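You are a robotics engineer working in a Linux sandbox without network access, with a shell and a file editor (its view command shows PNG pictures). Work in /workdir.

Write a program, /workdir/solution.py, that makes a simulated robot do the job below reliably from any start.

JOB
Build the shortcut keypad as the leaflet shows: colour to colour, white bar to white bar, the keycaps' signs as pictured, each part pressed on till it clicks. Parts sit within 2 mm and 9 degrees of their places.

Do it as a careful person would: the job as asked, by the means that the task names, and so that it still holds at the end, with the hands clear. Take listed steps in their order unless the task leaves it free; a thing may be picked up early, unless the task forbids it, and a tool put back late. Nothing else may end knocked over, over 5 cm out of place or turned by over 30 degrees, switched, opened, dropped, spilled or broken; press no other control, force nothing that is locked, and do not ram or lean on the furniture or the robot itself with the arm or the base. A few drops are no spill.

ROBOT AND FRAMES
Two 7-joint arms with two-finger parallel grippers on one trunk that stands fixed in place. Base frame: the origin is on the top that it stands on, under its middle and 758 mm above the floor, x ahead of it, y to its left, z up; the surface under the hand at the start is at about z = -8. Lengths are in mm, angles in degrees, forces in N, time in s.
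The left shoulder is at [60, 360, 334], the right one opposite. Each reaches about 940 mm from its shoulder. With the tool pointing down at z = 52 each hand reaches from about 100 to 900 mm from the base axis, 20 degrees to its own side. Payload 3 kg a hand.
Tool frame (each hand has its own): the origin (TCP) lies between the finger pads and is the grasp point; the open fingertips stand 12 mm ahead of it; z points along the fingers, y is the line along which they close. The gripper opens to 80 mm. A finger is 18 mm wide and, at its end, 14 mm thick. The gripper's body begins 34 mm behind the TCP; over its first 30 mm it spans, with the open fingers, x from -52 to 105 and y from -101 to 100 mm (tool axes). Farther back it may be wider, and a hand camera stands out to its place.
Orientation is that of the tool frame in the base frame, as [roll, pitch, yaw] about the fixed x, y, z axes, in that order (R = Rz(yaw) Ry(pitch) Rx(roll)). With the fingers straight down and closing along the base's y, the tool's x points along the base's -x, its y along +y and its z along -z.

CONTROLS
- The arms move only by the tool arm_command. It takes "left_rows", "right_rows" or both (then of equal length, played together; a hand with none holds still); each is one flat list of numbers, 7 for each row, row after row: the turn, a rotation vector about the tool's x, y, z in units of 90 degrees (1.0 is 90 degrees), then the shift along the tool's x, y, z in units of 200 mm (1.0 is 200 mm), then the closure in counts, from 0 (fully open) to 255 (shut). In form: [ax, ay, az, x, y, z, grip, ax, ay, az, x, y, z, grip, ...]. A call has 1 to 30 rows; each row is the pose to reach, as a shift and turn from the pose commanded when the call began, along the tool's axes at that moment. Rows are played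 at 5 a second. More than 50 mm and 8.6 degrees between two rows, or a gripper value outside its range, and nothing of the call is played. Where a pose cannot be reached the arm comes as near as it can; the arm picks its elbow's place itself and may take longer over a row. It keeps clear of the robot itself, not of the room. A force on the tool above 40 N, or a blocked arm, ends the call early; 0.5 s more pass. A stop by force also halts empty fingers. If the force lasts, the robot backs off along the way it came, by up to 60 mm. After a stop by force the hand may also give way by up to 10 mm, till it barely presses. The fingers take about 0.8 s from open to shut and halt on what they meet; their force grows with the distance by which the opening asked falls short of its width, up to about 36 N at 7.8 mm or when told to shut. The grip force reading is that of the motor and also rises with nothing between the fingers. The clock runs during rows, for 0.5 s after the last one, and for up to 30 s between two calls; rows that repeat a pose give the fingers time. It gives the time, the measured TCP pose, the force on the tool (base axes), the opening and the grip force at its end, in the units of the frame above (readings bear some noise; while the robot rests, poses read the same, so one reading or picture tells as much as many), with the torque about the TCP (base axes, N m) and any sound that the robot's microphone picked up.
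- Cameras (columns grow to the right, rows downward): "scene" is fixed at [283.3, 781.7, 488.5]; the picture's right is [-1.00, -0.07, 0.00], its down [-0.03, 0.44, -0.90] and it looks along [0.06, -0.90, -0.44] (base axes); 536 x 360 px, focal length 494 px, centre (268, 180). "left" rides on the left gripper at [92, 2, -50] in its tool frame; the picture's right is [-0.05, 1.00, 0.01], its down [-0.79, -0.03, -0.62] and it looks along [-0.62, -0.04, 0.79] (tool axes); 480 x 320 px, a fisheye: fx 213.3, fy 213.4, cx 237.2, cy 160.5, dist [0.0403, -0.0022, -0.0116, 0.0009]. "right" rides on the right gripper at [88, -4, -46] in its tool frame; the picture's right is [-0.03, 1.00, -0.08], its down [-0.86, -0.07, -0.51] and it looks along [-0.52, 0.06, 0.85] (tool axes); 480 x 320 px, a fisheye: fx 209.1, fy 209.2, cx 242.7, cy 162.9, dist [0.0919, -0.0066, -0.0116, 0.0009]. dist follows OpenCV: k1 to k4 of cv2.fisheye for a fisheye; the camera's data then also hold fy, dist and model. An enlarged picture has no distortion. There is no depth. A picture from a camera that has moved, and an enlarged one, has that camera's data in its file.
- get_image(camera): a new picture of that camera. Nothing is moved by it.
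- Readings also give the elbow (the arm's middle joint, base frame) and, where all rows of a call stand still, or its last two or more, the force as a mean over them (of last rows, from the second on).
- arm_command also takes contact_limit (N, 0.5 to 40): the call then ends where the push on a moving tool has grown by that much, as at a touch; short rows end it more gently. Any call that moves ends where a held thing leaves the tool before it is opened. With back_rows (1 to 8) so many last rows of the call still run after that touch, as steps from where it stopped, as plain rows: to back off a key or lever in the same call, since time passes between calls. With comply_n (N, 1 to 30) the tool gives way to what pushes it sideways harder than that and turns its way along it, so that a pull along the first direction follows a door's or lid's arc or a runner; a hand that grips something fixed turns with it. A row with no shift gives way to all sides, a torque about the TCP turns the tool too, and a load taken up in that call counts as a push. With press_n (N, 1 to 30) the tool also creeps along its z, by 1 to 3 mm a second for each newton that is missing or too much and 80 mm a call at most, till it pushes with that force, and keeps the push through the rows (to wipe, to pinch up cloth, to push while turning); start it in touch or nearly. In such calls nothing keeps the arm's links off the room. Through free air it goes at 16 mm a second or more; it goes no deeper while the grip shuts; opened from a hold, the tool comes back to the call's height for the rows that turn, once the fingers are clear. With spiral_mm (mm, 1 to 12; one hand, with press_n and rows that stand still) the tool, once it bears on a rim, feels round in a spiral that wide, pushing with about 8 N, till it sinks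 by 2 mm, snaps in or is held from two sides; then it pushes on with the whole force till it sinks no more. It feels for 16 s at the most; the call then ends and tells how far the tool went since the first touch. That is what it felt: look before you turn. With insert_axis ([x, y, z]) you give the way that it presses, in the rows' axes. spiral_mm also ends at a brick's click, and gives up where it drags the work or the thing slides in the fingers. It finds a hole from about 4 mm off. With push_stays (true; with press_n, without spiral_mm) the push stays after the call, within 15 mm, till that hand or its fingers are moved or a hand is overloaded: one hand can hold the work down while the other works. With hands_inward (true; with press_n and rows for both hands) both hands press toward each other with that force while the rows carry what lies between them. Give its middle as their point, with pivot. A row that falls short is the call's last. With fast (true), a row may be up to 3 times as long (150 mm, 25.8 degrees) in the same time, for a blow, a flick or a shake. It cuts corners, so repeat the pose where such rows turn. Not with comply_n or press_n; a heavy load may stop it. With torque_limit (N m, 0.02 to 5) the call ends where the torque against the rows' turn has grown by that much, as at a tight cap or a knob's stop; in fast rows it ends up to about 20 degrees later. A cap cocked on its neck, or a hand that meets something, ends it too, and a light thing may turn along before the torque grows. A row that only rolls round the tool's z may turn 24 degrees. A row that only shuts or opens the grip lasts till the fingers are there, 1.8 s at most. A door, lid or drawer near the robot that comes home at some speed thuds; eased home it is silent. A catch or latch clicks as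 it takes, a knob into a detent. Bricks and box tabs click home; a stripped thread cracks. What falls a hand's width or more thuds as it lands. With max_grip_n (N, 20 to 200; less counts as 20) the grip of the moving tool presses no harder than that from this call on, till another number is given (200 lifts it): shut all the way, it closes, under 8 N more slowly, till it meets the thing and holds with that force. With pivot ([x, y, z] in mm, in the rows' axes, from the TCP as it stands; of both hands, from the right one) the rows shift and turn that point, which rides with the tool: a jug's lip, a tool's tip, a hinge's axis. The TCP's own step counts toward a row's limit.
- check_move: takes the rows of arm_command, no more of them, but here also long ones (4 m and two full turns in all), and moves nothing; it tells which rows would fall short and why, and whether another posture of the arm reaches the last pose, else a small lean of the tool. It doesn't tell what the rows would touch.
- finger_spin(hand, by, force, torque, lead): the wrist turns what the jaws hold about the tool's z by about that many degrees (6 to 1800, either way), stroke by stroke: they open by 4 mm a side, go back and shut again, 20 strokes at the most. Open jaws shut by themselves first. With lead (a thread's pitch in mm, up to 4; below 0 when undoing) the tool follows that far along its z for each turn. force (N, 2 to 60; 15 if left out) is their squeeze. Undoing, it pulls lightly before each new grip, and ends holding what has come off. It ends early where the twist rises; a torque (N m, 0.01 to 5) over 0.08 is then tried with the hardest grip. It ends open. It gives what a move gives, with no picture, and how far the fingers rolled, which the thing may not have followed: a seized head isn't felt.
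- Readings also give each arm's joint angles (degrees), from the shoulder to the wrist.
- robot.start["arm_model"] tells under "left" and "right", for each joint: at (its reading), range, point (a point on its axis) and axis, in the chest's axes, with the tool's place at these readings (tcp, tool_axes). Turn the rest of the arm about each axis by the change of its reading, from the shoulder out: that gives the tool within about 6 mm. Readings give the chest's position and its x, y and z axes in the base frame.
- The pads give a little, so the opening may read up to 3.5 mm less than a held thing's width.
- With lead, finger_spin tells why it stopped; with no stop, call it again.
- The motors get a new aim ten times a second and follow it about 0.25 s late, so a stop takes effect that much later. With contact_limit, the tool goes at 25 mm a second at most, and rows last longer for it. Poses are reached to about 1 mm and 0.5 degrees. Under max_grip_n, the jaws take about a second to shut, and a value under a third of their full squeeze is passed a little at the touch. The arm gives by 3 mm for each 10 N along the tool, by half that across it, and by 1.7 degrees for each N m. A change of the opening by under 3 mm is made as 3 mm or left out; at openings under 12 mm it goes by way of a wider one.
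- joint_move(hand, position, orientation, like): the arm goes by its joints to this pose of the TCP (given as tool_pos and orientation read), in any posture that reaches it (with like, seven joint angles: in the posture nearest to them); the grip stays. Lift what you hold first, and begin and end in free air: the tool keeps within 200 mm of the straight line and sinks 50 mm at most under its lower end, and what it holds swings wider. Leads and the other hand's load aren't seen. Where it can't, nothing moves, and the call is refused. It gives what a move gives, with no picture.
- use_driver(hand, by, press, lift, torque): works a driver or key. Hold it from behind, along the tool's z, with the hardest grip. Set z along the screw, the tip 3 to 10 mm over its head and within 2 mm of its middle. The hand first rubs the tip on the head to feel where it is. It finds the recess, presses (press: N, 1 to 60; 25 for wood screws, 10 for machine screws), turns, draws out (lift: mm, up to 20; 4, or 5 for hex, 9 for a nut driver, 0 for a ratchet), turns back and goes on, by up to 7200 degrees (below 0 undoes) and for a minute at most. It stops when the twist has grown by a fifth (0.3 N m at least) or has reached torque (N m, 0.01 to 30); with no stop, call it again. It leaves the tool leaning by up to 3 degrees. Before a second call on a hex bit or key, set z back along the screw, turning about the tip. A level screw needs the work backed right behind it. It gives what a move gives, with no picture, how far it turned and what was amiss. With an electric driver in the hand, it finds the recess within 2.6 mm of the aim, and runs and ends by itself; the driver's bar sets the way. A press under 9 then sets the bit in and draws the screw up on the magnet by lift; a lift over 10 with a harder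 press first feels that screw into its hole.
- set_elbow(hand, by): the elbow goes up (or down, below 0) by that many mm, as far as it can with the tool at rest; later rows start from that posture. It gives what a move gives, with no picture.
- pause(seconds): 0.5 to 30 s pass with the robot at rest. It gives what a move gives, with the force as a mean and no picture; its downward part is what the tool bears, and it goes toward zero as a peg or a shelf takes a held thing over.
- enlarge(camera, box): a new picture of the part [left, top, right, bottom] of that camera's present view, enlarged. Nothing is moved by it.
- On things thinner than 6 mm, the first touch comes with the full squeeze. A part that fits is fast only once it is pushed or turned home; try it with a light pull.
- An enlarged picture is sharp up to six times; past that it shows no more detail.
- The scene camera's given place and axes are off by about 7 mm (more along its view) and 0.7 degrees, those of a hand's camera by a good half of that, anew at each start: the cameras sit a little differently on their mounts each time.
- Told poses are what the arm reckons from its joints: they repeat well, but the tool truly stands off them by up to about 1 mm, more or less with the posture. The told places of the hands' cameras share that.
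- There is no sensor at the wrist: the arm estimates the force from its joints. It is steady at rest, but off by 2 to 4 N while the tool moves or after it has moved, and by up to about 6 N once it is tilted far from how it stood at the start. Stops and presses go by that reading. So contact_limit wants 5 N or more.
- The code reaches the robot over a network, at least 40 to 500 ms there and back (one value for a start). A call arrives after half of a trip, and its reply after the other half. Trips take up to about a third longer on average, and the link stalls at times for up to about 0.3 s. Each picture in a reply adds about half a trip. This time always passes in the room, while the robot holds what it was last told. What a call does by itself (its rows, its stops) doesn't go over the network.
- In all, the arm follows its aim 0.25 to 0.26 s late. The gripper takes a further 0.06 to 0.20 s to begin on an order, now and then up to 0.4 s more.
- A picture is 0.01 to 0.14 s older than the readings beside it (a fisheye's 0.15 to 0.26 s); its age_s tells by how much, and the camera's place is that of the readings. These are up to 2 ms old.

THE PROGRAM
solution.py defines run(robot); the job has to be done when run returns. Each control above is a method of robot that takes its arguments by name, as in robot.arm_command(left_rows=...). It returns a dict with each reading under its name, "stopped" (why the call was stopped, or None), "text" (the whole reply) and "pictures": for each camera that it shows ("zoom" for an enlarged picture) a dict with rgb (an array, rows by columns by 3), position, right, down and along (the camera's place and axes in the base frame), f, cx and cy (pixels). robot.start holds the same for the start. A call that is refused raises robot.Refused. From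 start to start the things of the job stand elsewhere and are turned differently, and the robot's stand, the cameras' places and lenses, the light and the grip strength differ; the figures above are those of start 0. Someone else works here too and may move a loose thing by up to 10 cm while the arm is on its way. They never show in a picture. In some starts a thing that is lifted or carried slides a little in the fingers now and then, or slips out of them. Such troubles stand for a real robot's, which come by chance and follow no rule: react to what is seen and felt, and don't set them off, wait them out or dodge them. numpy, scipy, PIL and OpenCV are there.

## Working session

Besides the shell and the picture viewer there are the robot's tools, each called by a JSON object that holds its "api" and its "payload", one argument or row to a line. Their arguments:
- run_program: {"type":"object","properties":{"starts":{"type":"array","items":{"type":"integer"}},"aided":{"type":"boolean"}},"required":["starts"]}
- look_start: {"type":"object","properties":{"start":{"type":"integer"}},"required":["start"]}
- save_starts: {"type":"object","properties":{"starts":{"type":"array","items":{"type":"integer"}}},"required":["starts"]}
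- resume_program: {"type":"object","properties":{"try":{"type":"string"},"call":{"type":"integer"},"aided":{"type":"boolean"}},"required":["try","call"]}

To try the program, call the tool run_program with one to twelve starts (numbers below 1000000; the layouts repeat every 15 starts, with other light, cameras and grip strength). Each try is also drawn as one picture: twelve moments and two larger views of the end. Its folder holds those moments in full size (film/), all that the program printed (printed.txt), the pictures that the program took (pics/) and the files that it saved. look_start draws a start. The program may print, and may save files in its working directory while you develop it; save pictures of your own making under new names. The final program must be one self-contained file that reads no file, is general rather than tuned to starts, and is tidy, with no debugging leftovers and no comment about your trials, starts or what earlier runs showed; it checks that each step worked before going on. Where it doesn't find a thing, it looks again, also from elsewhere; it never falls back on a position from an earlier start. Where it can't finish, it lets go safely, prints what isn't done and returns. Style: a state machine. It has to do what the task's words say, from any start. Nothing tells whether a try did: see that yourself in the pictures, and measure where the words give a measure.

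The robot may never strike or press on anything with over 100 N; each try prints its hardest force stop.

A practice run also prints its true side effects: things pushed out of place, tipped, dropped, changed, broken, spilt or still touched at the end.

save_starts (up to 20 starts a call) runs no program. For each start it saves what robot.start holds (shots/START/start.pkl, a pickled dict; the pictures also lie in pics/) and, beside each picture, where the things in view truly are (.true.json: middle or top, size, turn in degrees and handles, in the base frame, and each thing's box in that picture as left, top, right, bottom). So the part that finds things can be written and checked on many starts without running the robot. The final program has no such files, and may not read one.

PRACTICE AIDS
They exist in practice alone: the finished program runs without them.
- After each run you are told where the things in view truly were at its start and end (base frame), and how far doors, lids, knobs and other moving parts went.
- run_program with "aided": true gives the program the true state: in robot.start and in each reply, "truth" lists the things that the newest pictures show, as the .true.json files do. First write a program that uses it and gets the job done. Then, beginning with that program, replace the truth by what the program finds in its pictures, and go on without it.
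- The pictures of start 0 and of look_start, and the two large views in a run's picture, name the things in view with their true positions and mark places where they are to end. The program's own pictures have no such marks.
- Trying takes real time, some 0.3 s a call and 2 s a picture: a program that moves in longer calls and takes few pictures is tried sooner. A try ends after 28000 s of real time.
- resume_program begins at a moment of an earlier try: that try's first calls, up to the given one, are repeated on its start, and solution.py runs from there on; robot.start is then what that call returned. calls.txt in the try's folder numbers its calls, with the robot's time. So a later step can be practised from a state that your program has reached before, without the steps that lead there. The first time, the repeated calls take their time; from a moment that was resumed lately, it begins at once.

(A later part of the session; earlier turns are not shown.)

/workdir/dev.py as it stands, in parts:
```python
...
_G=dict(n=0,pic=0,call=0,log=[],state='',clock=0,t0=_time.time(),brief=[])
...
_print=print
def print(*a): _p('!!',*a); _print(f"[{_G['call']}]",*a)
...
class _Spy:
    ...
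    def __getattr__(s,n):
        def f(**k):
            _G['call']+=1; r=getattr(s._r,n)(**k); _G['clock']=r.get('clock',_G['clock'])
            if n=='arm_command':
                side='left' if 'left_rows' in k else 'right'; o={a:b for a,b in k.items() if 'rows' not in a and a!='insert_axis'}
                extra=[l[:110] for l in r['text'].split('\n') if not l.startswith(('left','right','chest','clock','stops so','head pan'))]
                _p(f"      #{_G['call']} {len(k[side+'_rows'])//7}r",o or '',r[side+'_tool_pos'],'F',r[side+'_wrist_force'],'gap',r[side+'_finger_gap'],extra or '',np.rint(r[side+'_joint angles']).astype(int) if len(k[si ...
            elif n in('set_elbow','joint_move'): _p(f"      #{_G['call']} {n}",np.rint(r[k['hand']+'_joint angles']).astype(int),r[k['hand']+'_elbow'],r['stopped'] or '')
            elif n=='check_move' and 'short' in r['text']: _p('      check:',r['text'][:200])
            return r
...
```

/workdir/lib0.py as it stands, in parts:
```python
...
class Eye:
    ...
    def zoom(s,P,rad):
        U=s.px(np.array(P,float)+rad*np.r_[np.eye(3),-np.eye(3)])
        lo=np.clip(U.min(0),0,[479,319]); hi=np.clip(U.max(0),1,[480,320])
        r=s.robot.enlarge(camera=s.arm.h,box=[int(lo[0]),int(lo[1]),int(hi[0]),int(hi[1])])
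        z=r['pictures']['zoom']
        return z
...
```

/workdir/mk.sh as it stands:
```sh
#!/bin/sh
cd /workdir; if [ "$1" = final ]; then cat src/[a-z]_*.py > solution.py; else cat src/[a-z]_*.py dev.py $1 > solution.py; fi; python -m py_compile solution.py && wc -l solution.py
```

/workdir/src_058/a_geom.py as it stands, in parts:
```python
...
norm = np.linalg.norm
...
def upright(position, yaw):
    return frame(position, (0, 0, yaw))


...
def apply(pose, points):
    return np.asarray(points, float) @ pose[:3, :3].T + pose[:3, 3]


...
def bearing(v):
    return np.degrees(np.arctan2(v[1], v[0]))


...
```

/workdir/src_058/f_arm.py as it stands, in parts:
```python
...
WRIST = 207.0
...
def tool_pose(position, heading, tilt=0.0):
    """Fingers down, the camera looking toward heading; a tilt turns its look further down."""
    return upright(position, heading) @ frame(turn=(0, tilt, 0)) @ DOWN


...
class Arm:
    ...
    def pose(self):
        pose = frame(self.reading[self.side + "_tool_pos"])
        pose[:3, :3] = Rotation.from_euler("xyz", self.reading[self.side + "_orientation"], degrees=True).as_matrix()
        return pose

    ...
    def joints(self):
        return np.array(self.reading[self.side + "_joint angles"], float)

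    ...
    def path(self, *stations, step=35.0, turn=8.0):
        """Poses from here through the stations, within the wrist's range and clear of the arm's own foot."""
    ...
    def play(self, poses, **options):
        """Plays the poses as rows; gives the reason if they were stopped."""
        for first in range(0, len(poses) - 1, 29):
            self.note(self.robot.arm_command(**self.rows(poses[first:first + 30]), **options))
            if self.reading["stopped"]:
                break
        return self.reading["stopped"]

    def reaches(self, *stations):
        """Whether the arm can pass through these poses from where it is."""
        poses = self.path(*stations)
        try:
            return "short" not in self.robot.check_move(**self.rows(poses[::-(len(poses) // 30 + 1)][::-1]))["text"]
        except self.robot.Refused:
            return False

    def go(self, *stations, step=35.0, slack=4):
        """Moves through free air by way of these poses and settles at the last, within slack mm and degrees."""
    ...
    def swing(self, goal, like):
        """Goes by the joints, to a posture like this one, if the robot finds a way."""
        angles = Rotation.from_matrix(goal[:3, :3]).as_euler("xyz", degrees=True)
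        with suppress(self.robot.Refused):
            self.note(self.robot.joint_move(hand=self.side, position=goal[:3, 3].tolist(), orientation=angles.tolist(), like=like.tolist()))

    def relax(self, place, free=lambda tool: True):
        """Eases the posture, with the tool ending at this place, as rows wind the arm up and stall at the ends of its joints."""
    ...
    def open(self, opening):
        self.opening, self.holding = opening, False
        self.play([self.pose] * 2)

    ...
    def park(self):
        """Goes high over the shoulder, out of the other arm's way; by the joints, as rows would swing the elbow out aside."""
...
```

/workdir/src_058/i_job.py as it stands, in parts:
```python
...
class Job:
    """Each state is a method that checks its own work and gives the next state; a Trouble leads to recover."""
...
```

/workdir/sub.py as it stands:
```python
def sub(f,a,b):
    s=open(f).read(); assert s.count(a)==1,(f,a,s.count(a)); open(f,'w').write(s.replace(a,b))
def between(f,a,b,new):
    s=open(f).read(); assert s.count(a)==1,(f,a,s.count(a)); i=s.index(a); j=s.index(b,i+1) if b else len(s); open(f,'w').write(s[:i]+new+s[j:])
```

View /workdir/v/a.png

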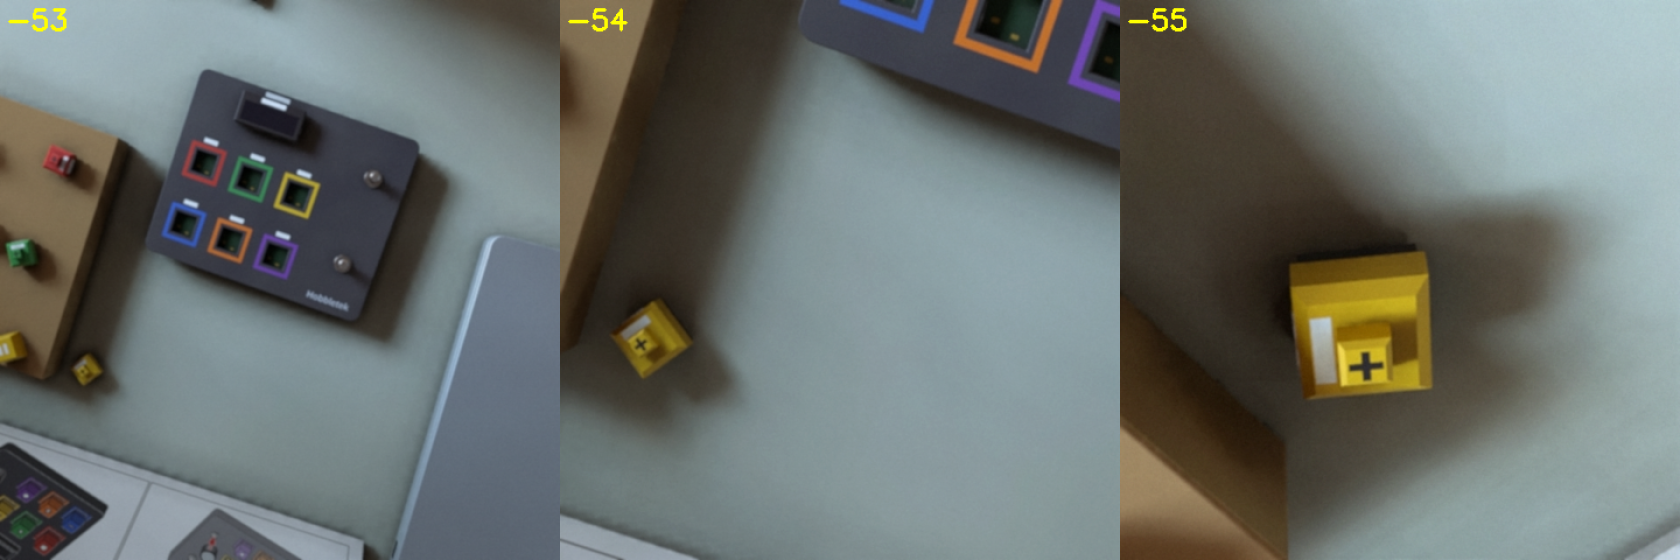

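```bash
cd /workdir && cat > x14.py <<'E'

def run(robot):
    j=Job(robot); l,a=j.arms; a.park(); l.park()
    parked=l.pose
    def simple(t):
        w=apply(t,(0,0,-WRIST)); b=apply(upright(w,bearing(w[:2]-a.shoulder)),(-88,80,0)); return b.round(),round(norm(b-l.root))
    for like in ([0,-50,0,100,0,130,0],[-35,-55,25,100,25,125,-25],[-55,-62,35,100,35,120,-40]):
        l.swing(parked,np.array(like,float)); _print('left',l.joints,l.reading['left_elbow'])
        for y,z in ((354,58),(310,58),(354,110),(400,58)):
            a.go(tool_pose((300,200,200),73),tool_pose((285,y,z+20),73),slack=30); a.relax(a.pose[:3,3])
            for x in range(280,190,-6):
                t=tool_pose((x,y,z),73)
                if not a.reaches(t): _print('  no reach',x,y,z,simple(t)); break
                a.play(a.path(t,t,step=3))
                if 'leant' in a.reading['text'] or a.reading['stopped']:
                    _print('  contact',x,y,z,simple(t),a.joints.round(),[s[:90] for s in a.reading['text'].split('\n') if 'leant' in s or 'stopped' in s]); break
            t=tool_pose((290,y,z),73); a.play(a.path(t,t,step=10))
        a.go(tool_pose((300,200,200),73),slack=30)
E
./mk.sh x14.py
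```

```text
2133 solution.py
```

{"api": "run_program", "payload": {
  "starts": [177],
  "aided": true
}}

```text
start 177: the program crashed; ended at 95 s after 86 calls; force stops 0; side effects: desk lamp is still touched; picture: runs/062_start177/film.png
truly, at the start (base frame, mm): keypad case middle [259.0, 300.0, 15.0], turned 136.0 degrees; red key switch middle [187.0, 59.0, 29.0], turned 83.0 degrees; red keycap middle [197.0, -61.0, 27.0], turned -114.0 degrees; green key switch middle [290.0, 138.0, 29.0], turned -69.0 degrees; green keycap middle [267.0, 15.0, 27.0], turned 8.0 degrees; yellow key switch middle [194.0, 122.0, 29.0], turned -11.0 degrees; yellow keycap middle [309.0, 33.0, 27.0], turned 46.0 degrees; blue key switch middle [294.0, 100.0, 29.0], turned 0.0 degrees; blue keycap middle [302.0, 69.0, 27.0], turned 99.0 degrees; orange key switch middle [245.0, 101.0, 29.0], turned 115.0 degrees; orange keycap middle [248.0, 60.0, 27.0], turned 162.0 degrees; purple key switch middle [204.0, -2.0, 29.0], turned -126.0 degrees; purple keycap middle [238.0, 134.0, 27.0], turned 139.0 degrees; volume knob middle [186.0, 92.0, 30.0], turned -166.0 degrees; volume knob middle [267.0, -42.0, 30.0], turned 1.0 degrees; display middle [321.0, -32.0, 29.0], turned 78.0 degrees
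truly, at the end (base frame, mm): keypad case middle [259.0, 300.0, 15.0], turned 136.0 degrees; red key switch middle [187.0, 59.0, 29.0], turned 83.0 degrees; red keycap middle [197.0, -61.0, 27.0], turned -114.0 degrees; green key switch middle [290.0, 138.0, 29.0], turned -69.0 degrees; green keycap middle [267.0, 15.0, 27.0], turned 8.0 degrees; yellow key switch middle [194.0, 122.0, 29.0], turned -11.0 degrees; yellow keycap middle [309.0, 33.0, 27.0], turned 46.0 degrees; blue key switch middle [294.0, 100.0, 29.0], turned 0.0 degrees; blue keycap middle [302.0, 69.0, 27.0], turned 99.0 degrees; orange key switch middle [245.0, 101.0, 29.0], turned 115.0 degrees; orange keycap middle [248.0, 60.0, 27.0], turned 162.0 degrees; purple key switch middle [204.0, -2.0, 29.0], turned -126.0 degrees; purple keycap middle [238.0, 134.0, 27.0], turned 139.0 degrees; volume knob middle [186.0, 92.0, 30.0], turned -166.0 degrees; volume knob middle [267.0, -42.0, 30.0], turned 1.0 degrees; display middle [321.0, -32.0, 29.0], turned 78.0 degrees
left [  0.  -49.4   0.  100.7   0.  128.7   0. ] [-126.0, 359.9, 602.0]
  no reach 256 354 58 (array([156., 290., 265.]), 137)
  no reach 256 310 58 (array([155., 248., 265.]), 162)
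  no reach 256 354 110 (array([156., 290., 317.]), 120)
  no reach 238 400 58 (array([140., 333., 265.]), 109)
left [-35.2 -51.4   8.4 100.3   8.7 130.6 -24.3] [-93.0, 237.0, 595.0]
  no reach 256 354 58 (array([156., 290., 265.]), 137)
  no reach 256 310 58 (array([155., 248., 265.]), 162)
Traceback (most recent call last):
  File "solution.py", line 2125, in run
    a.go(tool_pose((300,200,200),73),tool_pose((285,y,z+20),73),slack=30); a.relax(a.pose[:3,3])
    ~~~~^^^^^^^^^^^^^^^^^^^^^^^^^^^^^^^^^^^^^^^^^^^^^^^^^^^^^^^^^^^^^^^^^
  File "solution.py", line 837, in go
    raise Jam(stopped) if "robot's body" in stopped else Trouble(stopped)
<run_path>.Trouble: stopped in row 1 (right hand): the arm was blocked (forearm on something outside); the commanded pose is now the measured one
```

View /workdir/runs/062_start177/film.png

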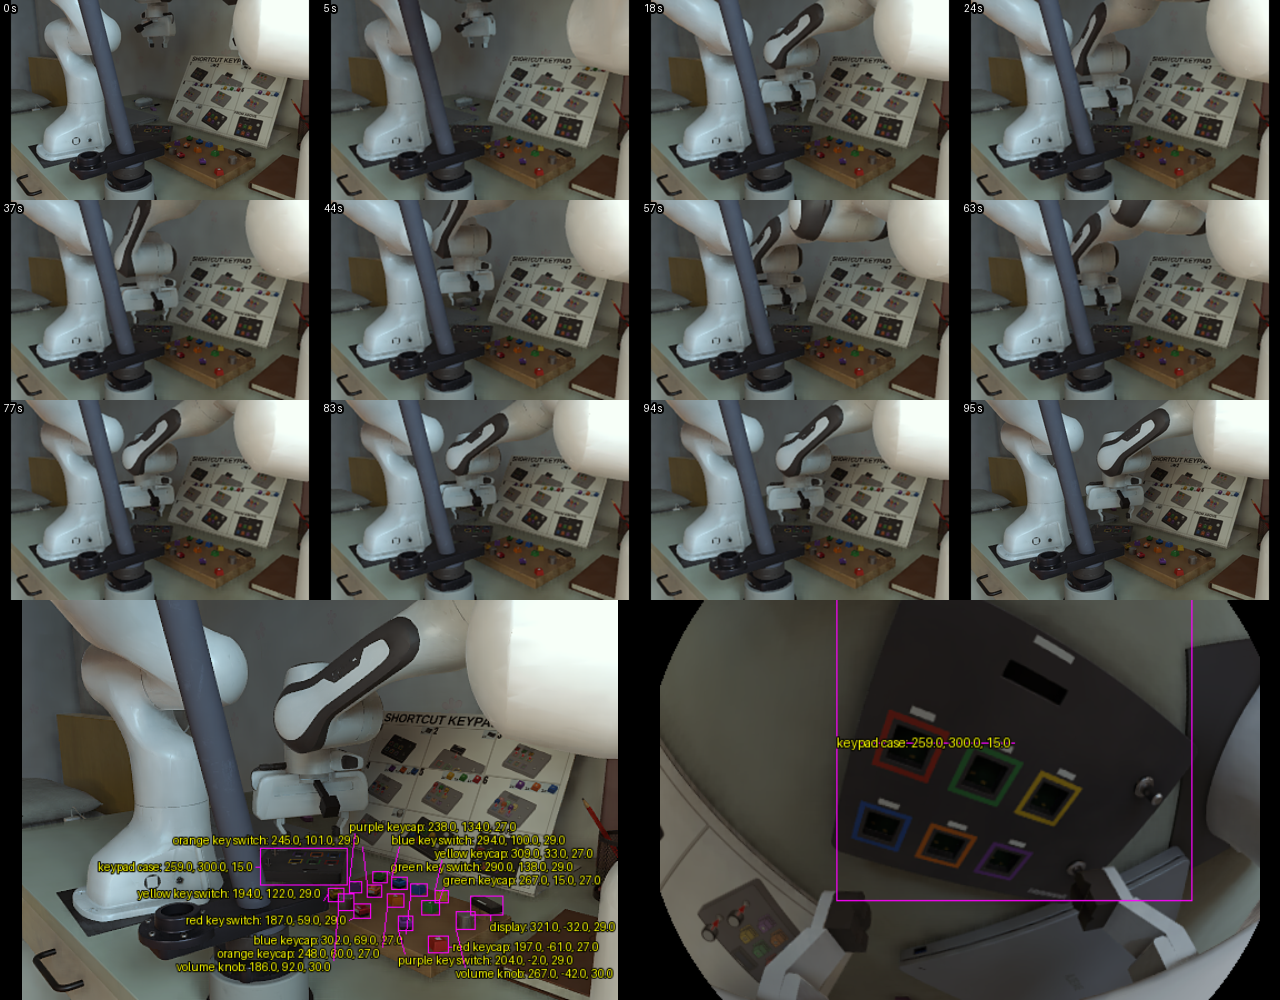

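```bash
cd /workdir && sed -e 's/  */ /g' runs/062_start177/log.txt | cut -c1-200 | grep -v " [34]r .*gap 80.0 *$" | tail -40
```

```text
(no output)
```

```bash
cd /workdir && tail -3 runs/062_start177/calls.txt; cat > solution.py <<'E'
import cv2, numpy as np
def show(t,r): print(t,r['right_elbow'],r['right_joint angles'],r['right_tool_pos'],r['stopped'],[l[:200] for l in r['text'].split('\n') if not l.startswith(('left','right','chest','clock','stops so','head pan'))])
def run(robot):
    show('start',robot.start)
    robot.get_image(camera='left')
    for p,o in (([450,150,700],[180,-10,90]),([400,-100,720],[180,-20,90])):
        try: robot.joint_move(hand='left',position=p,orientation=o); robot.get_image(camera='left')
        except robot.Refused as e: print(e)
    for by in (40,60,200):
        try: show(by,robot.set_elbow(hand='right',by=by))
        except robot.Refused as e: print(e)
    robot.get_image(camera='left')
E
```

```text
82 92.8 s check_move
83 94.2 s arm_command
84 95.3 s arm_command
```

{"api": "resume_program", "payload": {
  "try": "059_start177",
  "call": 48,
  "aided": true
}}

```text
start 177: the program ran to its end; ended at 67 s after 8 calls; force stops 0; side effects: none; picture: runs/063_start177/film.png
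truly, at the start (base frame, mm): keypad case middle [259.0, 300.0, 15.0], turned 136.0 degrees; red key switch middle [187.0, 59.0, 29.0], turned 83.0 degrees; red keycap middle [197.0, -61.0, 27.0], turned -114.0 degrees; green key switch middle [290.0, 138.0, 29.0], turned -69.0 degrees; green keycap middle [267.0, 15.0, 27.0], turned 8.0 degrees; yellow key switch middle [194.0, 122.0, 29.0], turned -11.0 degrees; yellow keycap middle [309.0, 33.0, 27.0], turned 46.0 degrees; blue key switch middle [294.0, 100.0, 29.0], turned 0.0 degrees; blue keycap middle [302.0, 69.0, 27.0], turned 99.0 degrees; orange key switch middle [245.0, 101.0, 29.0], turned 115.0 degrees; orange keycap middle [248.0, 60.0, 27.0], turned 162.0 degrees; purple key switch middle [204.0, -2.0, 29.0], turned -126.0 degrees; purple keycap middle [238.0, 134.0, 27.0], turned 139.0 degrees; volume knob middle [186.0, 92.0, 30.0], turned -166.0 degrees; volume knob middle [267.0, -42.0, 30.0], turned 1.0 degrees; display middle [321.0, -32.0, 29.0], turned 78.0 degrees
truly, at the end (base frame, mm): keypad case middle [259.0, 300.0, 15.0], turned 136.0 degrees; red key switch middle [187.0, 59.0, 29.0], turned 83.0 degrees; red keycap middle [197.0, -61.0, 27.0], turned -114.0 degrees; green key switch middle [290.0, 138.0, 29.0], turned -69.0 degrees; green keycap middle [267.0, 15.0, 27.0], turned 8.0 degrees; yellow key switch middle [194.0, 122.0, 29.0], turned -11.0 degrees; yellow keycap middle [309.0, 33.0, 27.0], turned 46.0 degrees; blue key switch middle [294.0, 100.0, 29.0], turned 0.0 degrees; blue keycap middle [302.0, 69.0, 27.0], turned 99.0 degrees; orange key switch middle [245.0, 101.0, 29.0], turned 115.0 degrees; orange keycap middle [248.0, 60.0, 27.0], turned 162.0 degrees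; purple key switch middle [204.0, -2.0, 29.0], turned -126.0 degrees; purple keycap middle [238.0, 134.0, 27.0], turned 139.0 degrees; volume knob middle [186.0, 92.0, 30.0], turned -166.0 degrees; volume knob middle [267.0, -42.0, 30.0], turned 1.0 degrees; display middle [321.0, -32.0, 29.0], turned 78.0 degrees
start [165.2, -66.8, 432.1] [64.0, 59.1, 24.5, 50.5, -27.9, 101.6, -15.8] [261.8, 297.3, 176.4] stopped in row 2 (right hand): the arm was blocked; the commanded pose is now the measured one ['the right forearm leant on something, up to 26 N', 'stopped in row 2 (right hand): the arm was blocked; the commanded pose is now the measured one']
it found no way there; nothing moved
40 [165.1, -67.0, 432.8] [63.9, 58.9, 24.5, 50.9, -27.9, 101.4, -15.8] [261.4, 296.7, 176.6] None []
60 [165.1, -67.0, 432.8] [63.9, 58.9, 24.5, 50.9, -27.9, 101.4, -15.8] [261.4, 296.7, 176.6] None []
200 [165.1, -67.0, 432.8] [63.9, 58.9, 24.5, 50.9, -27.9, 101.4, -15.8] [261.4, 296.7, 176.6] None []
```

```bash
cd /workdir && python - <<'E'
import cv2,numpy as np,glob
fs=[f for f in sorted(glob.glob('runs/063_start177/pics/*.png')) if 'zoom' not in f][-3:-1]+['runs/063_start177/pics/000_right.png']+sorted(glob.glob('runs/063_start177/pics/*zoom.png'))[:1]
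print(fs)
for f in fs: print(open(f[:-3]+'json').read()[:400])
ims=[cv2.resize(cv2.convertScaleAbs(cv2.imread(f),alpha=1.5),(960,640),interpolation=cv2.INTER_CUBIC) for f in fs]
cv2.imwrite('v/a.png',np.vstack([np.hstack(ims[:2]),np.hstack(ims[2:])]))
E
```

```text
['runs/063_start177/pics/060_left.png', 'runs/063_start177/pics/062_left.png', 'runs/063_start177/pics/000_right.png']
{"position": [117.8, 361.7, 751.3], "right": [0.0253, 0.9977, -0.0621], "down": [0.8518, 0.011, 0.5237], "along": [0.5232, -0.0662, -0.8497], "f": 213.6, "cx": 234.5, "cy": 156.6, "fy": 213.7, "dist": [0.0972, -0.0067, -0.0108, -0.0001], "model": "fisheye", "age_s": 0.167}
{"position": [452.5, 231.3, 766.9], "right": [0.9976, -0.0142, -0.067], "down": [0.0112, -0.9312, 0.3643], "along": [-0.0676, -0.3642, -0.9288], "f": 213.6, "cx": 234.5, "cy": 156.6, "fy": 213.7, "dist": [0.0972, -0.0067, -0.0108, -0.0001], "model": "fisheye", "age_s": 0.183}Traceback (most recent call last):
  File "<stdin>", line 4, in <module>
FileNotFoundError: [Errno 2] No such file or directory: 'runs/063_start177/pics/000_right.json'
```

View /workdir/v/a.png

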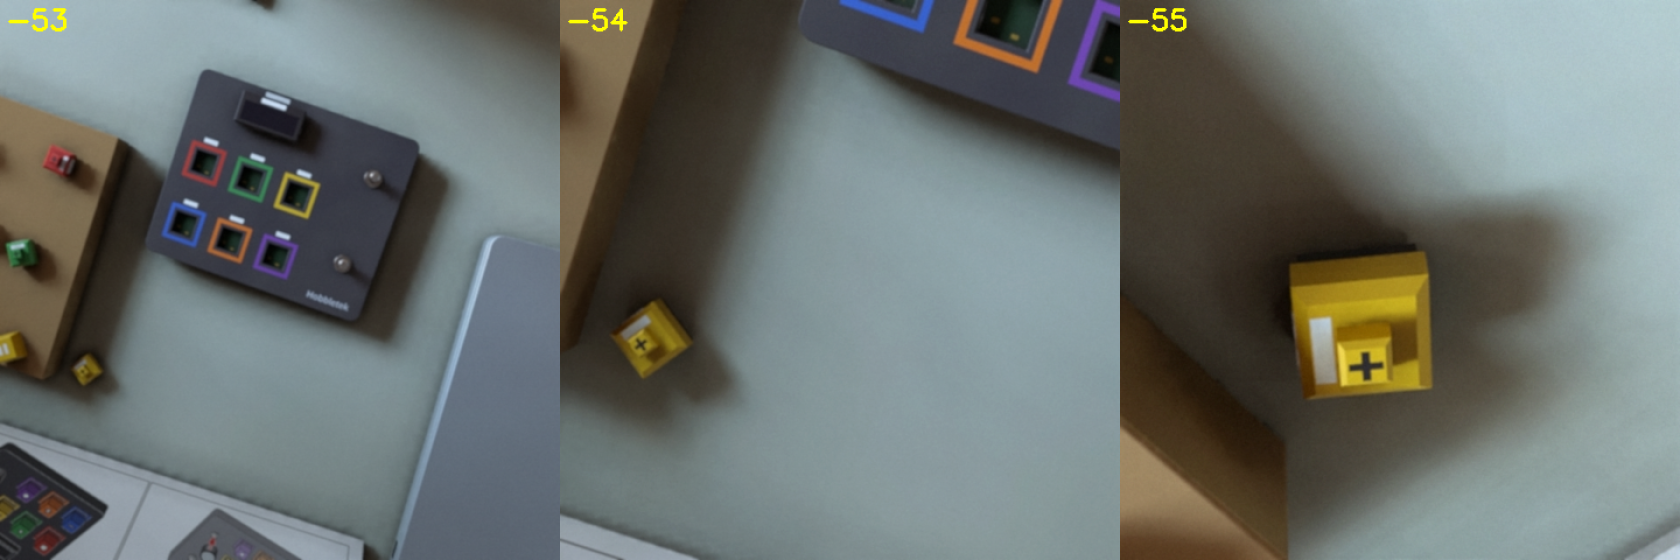

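```bash
cd /workdir && python - <<'E'
import cv2,numpy as np,glob
fs=['runs/063_start177/pics/060_left.png','runs/063_start177/pics/062_left.png']
ims=[cv2.resize(cv2.convertScaleAbs(cv2.imread(f),alpha=1.5),(960,640),interpolation=cv2.INTER_CUBIC) for f in fs]
cv2.imwrite('v/a.png',np.hstack(ims))
E
```

```text
(no output)
```

View /workdir/v/a.png

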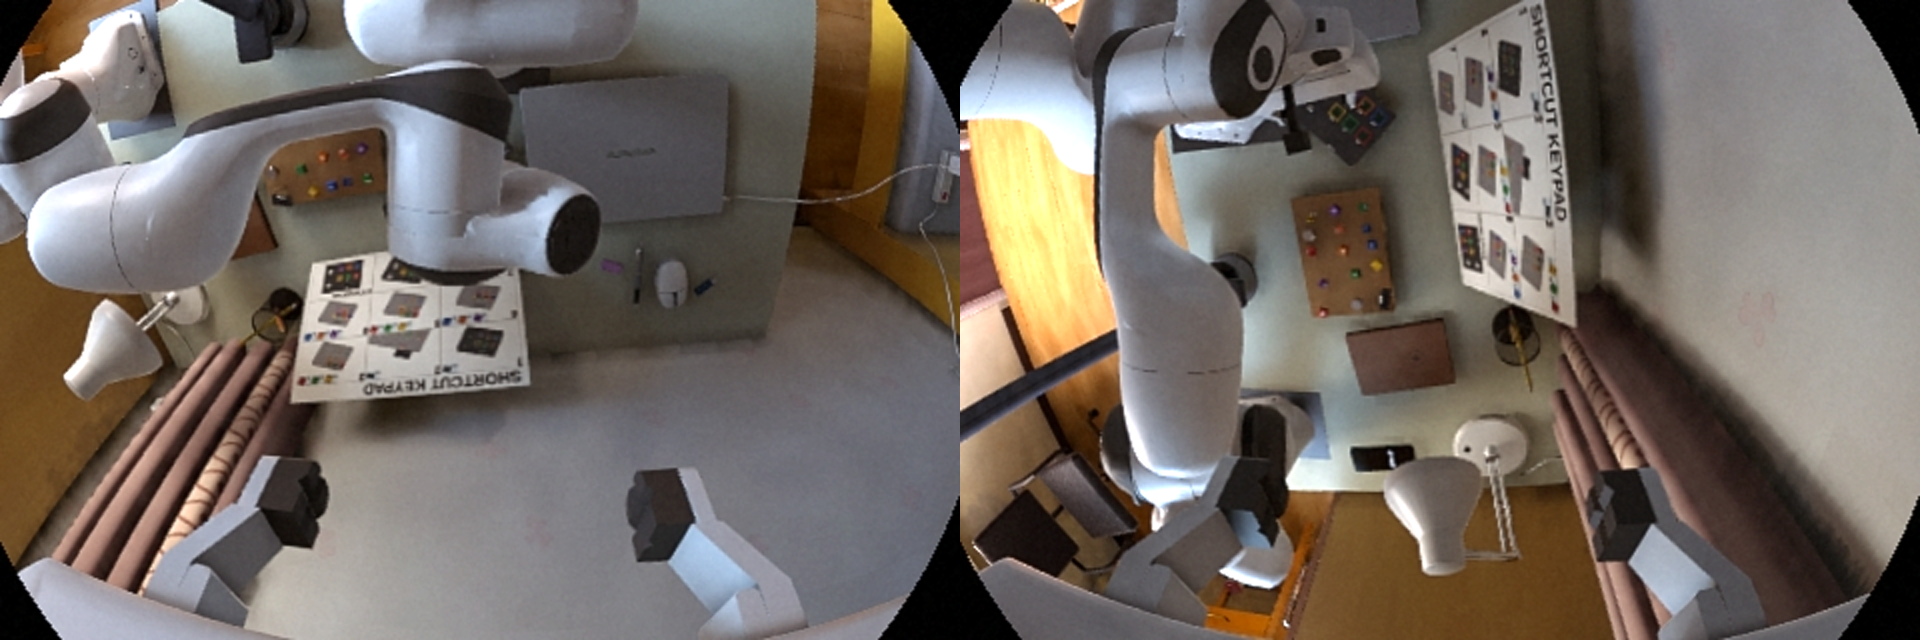

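```bash
cd /workdir && python - <<'E'
from sub import *
sub('dev.py',"np.rint(r[side+'_joint angles']).astype(int) if len(k[side+'_rows'])>34 and _G['state'] in('approach','carry','set_down') else '')","f\"{np.rint(r[side+'_joint angles']).astype(int)} E{np.rint(r[side+'_elbow']).astype(int)}\" if len(k[side+'_rows'])>34 and _G['state'] not in('align','insert','press','push','grip','touch') else '')")
E
cat > x14.py <<'E'

def run(robot):
    j=Job(_Spy(robot)); l,a=j.arms; a.park(); l.park()
    parked=l.pose
    def simple(t):
        w=apply(t,(0,0,-WRIST)); b=apply(upright(w,bearing(w[:2]-a.shoulder)),(-88,80,0)); return b.round(),round(norm(b-l.root))
    H=175
    for like in ([0,-50,0,100,0,130,0],[35,-50,-8,100,-8,130,24]):
        l.swing(parked,np.array(like,float)); _print('left',l.joints,l.reading['left_elbow'])
        for y,z in ((354,58),(310,58),(354,110),(400,58)):
            a.go(tool_pose((300,200,200),H),slack=30); a.relax(a.pose[:3,3]); a.go(tool_pose((275,y,z),H),slack=30); a.relax(a.pose[:3,3])
            for x in range(270,190,-6):
                t=tool_pose((x,y,z),H)
                if not a.reaches(t): _print('  no reach',x,y,z,simple(t),a.joints.round()); break
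                a.play(a.path(t,t,step=3))
                if 'leant' in a.reading['text'] or a.reading['stopped']:
                    _print('  contact',x,y,z,simple(t),a.joints.round(),[s[:90] for s in a.reading['text'].split('\n') if 'leant' in s or 'stopped' in s]); break
            t=tool_pose((280,y,z),H); a.play(a.path(t,t,step=10))
        a.go(tool_pose((300,200,200),H),slack=30)
E
./mk.sh x14.py
```

```text
2134 solution.py
```

{"api": "run_program", "payload": {
  "starts": [177],
  "aided": true
}}

```text
start 177: the program ran to its end; ended at 207 s after 217 calls; force stops 0; side effects: desk lamp tipped; desk lamp was pushed out of place; picture: runs/064_start177/film.png
truly, at the start (base frame, mm): keypad case middle [259.0, 300.0, 15.0], turned 136.0 degrees; red key switch middle [187.0, 59.0, 29.0], turned 83.0 degrees; red keycap middle [197.0, -61.0, 27.0], turned -114.0 degrees; green key switch middle [290.0, 138.0, 29.0], turned -69.0 degrees; green keycap middle [267.0, 15.0, 27.0], turned 8.0 degrees; yellow key switch middle [194.0, 122.0, 29.0], turned -11.0 degrees; yellow keycap middle [309.0, 33.0, 27.0], turned 46.0 degrees; blue key switch middle [294.0, 100.0, 29.0], turned 0.0 degrees; blue keycap middle [302.0, 69.0, 27.0], turned 99.0 degrees; orange key switch middle [245.0, 101.0, 29.0], turned 115.0 degrees; orange keycap middle [248.0, 60.0, 27.0], turned 162.0 degrees; purple key switch middle [204.0, -2.0, 29.0], turned -126.0 degrees; purple keycap middle [238.0, 134.0, 27.0], turned 139.0 degrees; volume knob middle [186.0, 92.0, 30.0], turned -166.0 degrees; volume knob middle [267.0, -42.0, 30.0], turned 1.0 degrees; display middle [321.0, -32.0, 29.0], turned 78.0 degrees
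truly, at the end (base frame, mm): keypad case middle [259.0, 300.0, 15.0], turned 136.0 degrees; red key switch middle [187.0, 59.0, 29.0], turned 83.0 degrees; red keycap middle [197.0, -61.0, 27.0], turned -114.0 degrees; green key switch middle [290.0, 138.0, 29.0], turned -69.0 degrees; green keycap middle [298.0, 7.0, 27.0], turned -45.0 degrees; yellow key switch middle [194.0, 122.0, 29.0], turned -11.0 degrees; yellow keycap middle [309.0, 33.0, 27.0], turned 46.0 degrees; blue key switch middle [294.0, 100.0, 29.0], turned 0.0 degrees; blue keycap middle [302.0, 70.0, 27.0], turned 98.0 degrees; orange key switch middle [245.0, 101.0, 29.0], turned 115.0 degrees; orange keycap middle [248.0, 60.0, 27.0], turned 162.0 degrees; purple key switch middle [204.0, -2.0, 29.0], turned -126.0 degrees; purple keycap middle [238.0, 134.0, 27.0], turned 139.0 degrees; volume knob middle [186.0, 92.0, 30.0], turned -166.0 degrees; volume knob middle [267.0, -42.0, 30.0], turned 1.0 degrees; display middle [321.0, -32.0, 29.0], turned 78.0 degrees
left [ -0.1 -49.3   0.1 100.6   0.1 128.7   0. ] [-126.0, 359.9, 603.0]
  no reach 210 354 58 (array([114., 284., 265.]), 116) [ 55.  58.  30.  78. -32.  53. -82.]
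  no reach 210 310 58 (array([113., 242., 265.]), 147) [ 65.  46.  14.  93. -15.  42. -90.]
  no reach 210 354 110 (array([114., 284., 317.]), 94) [ 34.  78.  74.  76. -74.  78. -68.]
  no reach 210 400 58 (array([114., 329., 265.]), 93) [ 48.  83.  66.  55. -71.  75. -76.]
left [ 33.3 -51.   -8.  100.1  -8.1 130.4  23. ] [-95.8, 476.0, 595.9]
  no reach 210 354 58 (array([114., 284., 265.]), 116) [ 73.  53.   6.  79.  -6.  48. -94.]
  no reach 204 310 58 (array([107., 241., 265.]), 146) [ 71.  45.   7.  93.  -8.  42. -93.]
  no reach 192 354 110 (array([ 97., 282., 317.]), 88) [ 51.  55.  39.  80. -37.  59. -78.]
  no reach 210 400 58 (array([114., 329., 265.]), 93) [ 47.  88.  75.  54. -80.  79. -75.]
```

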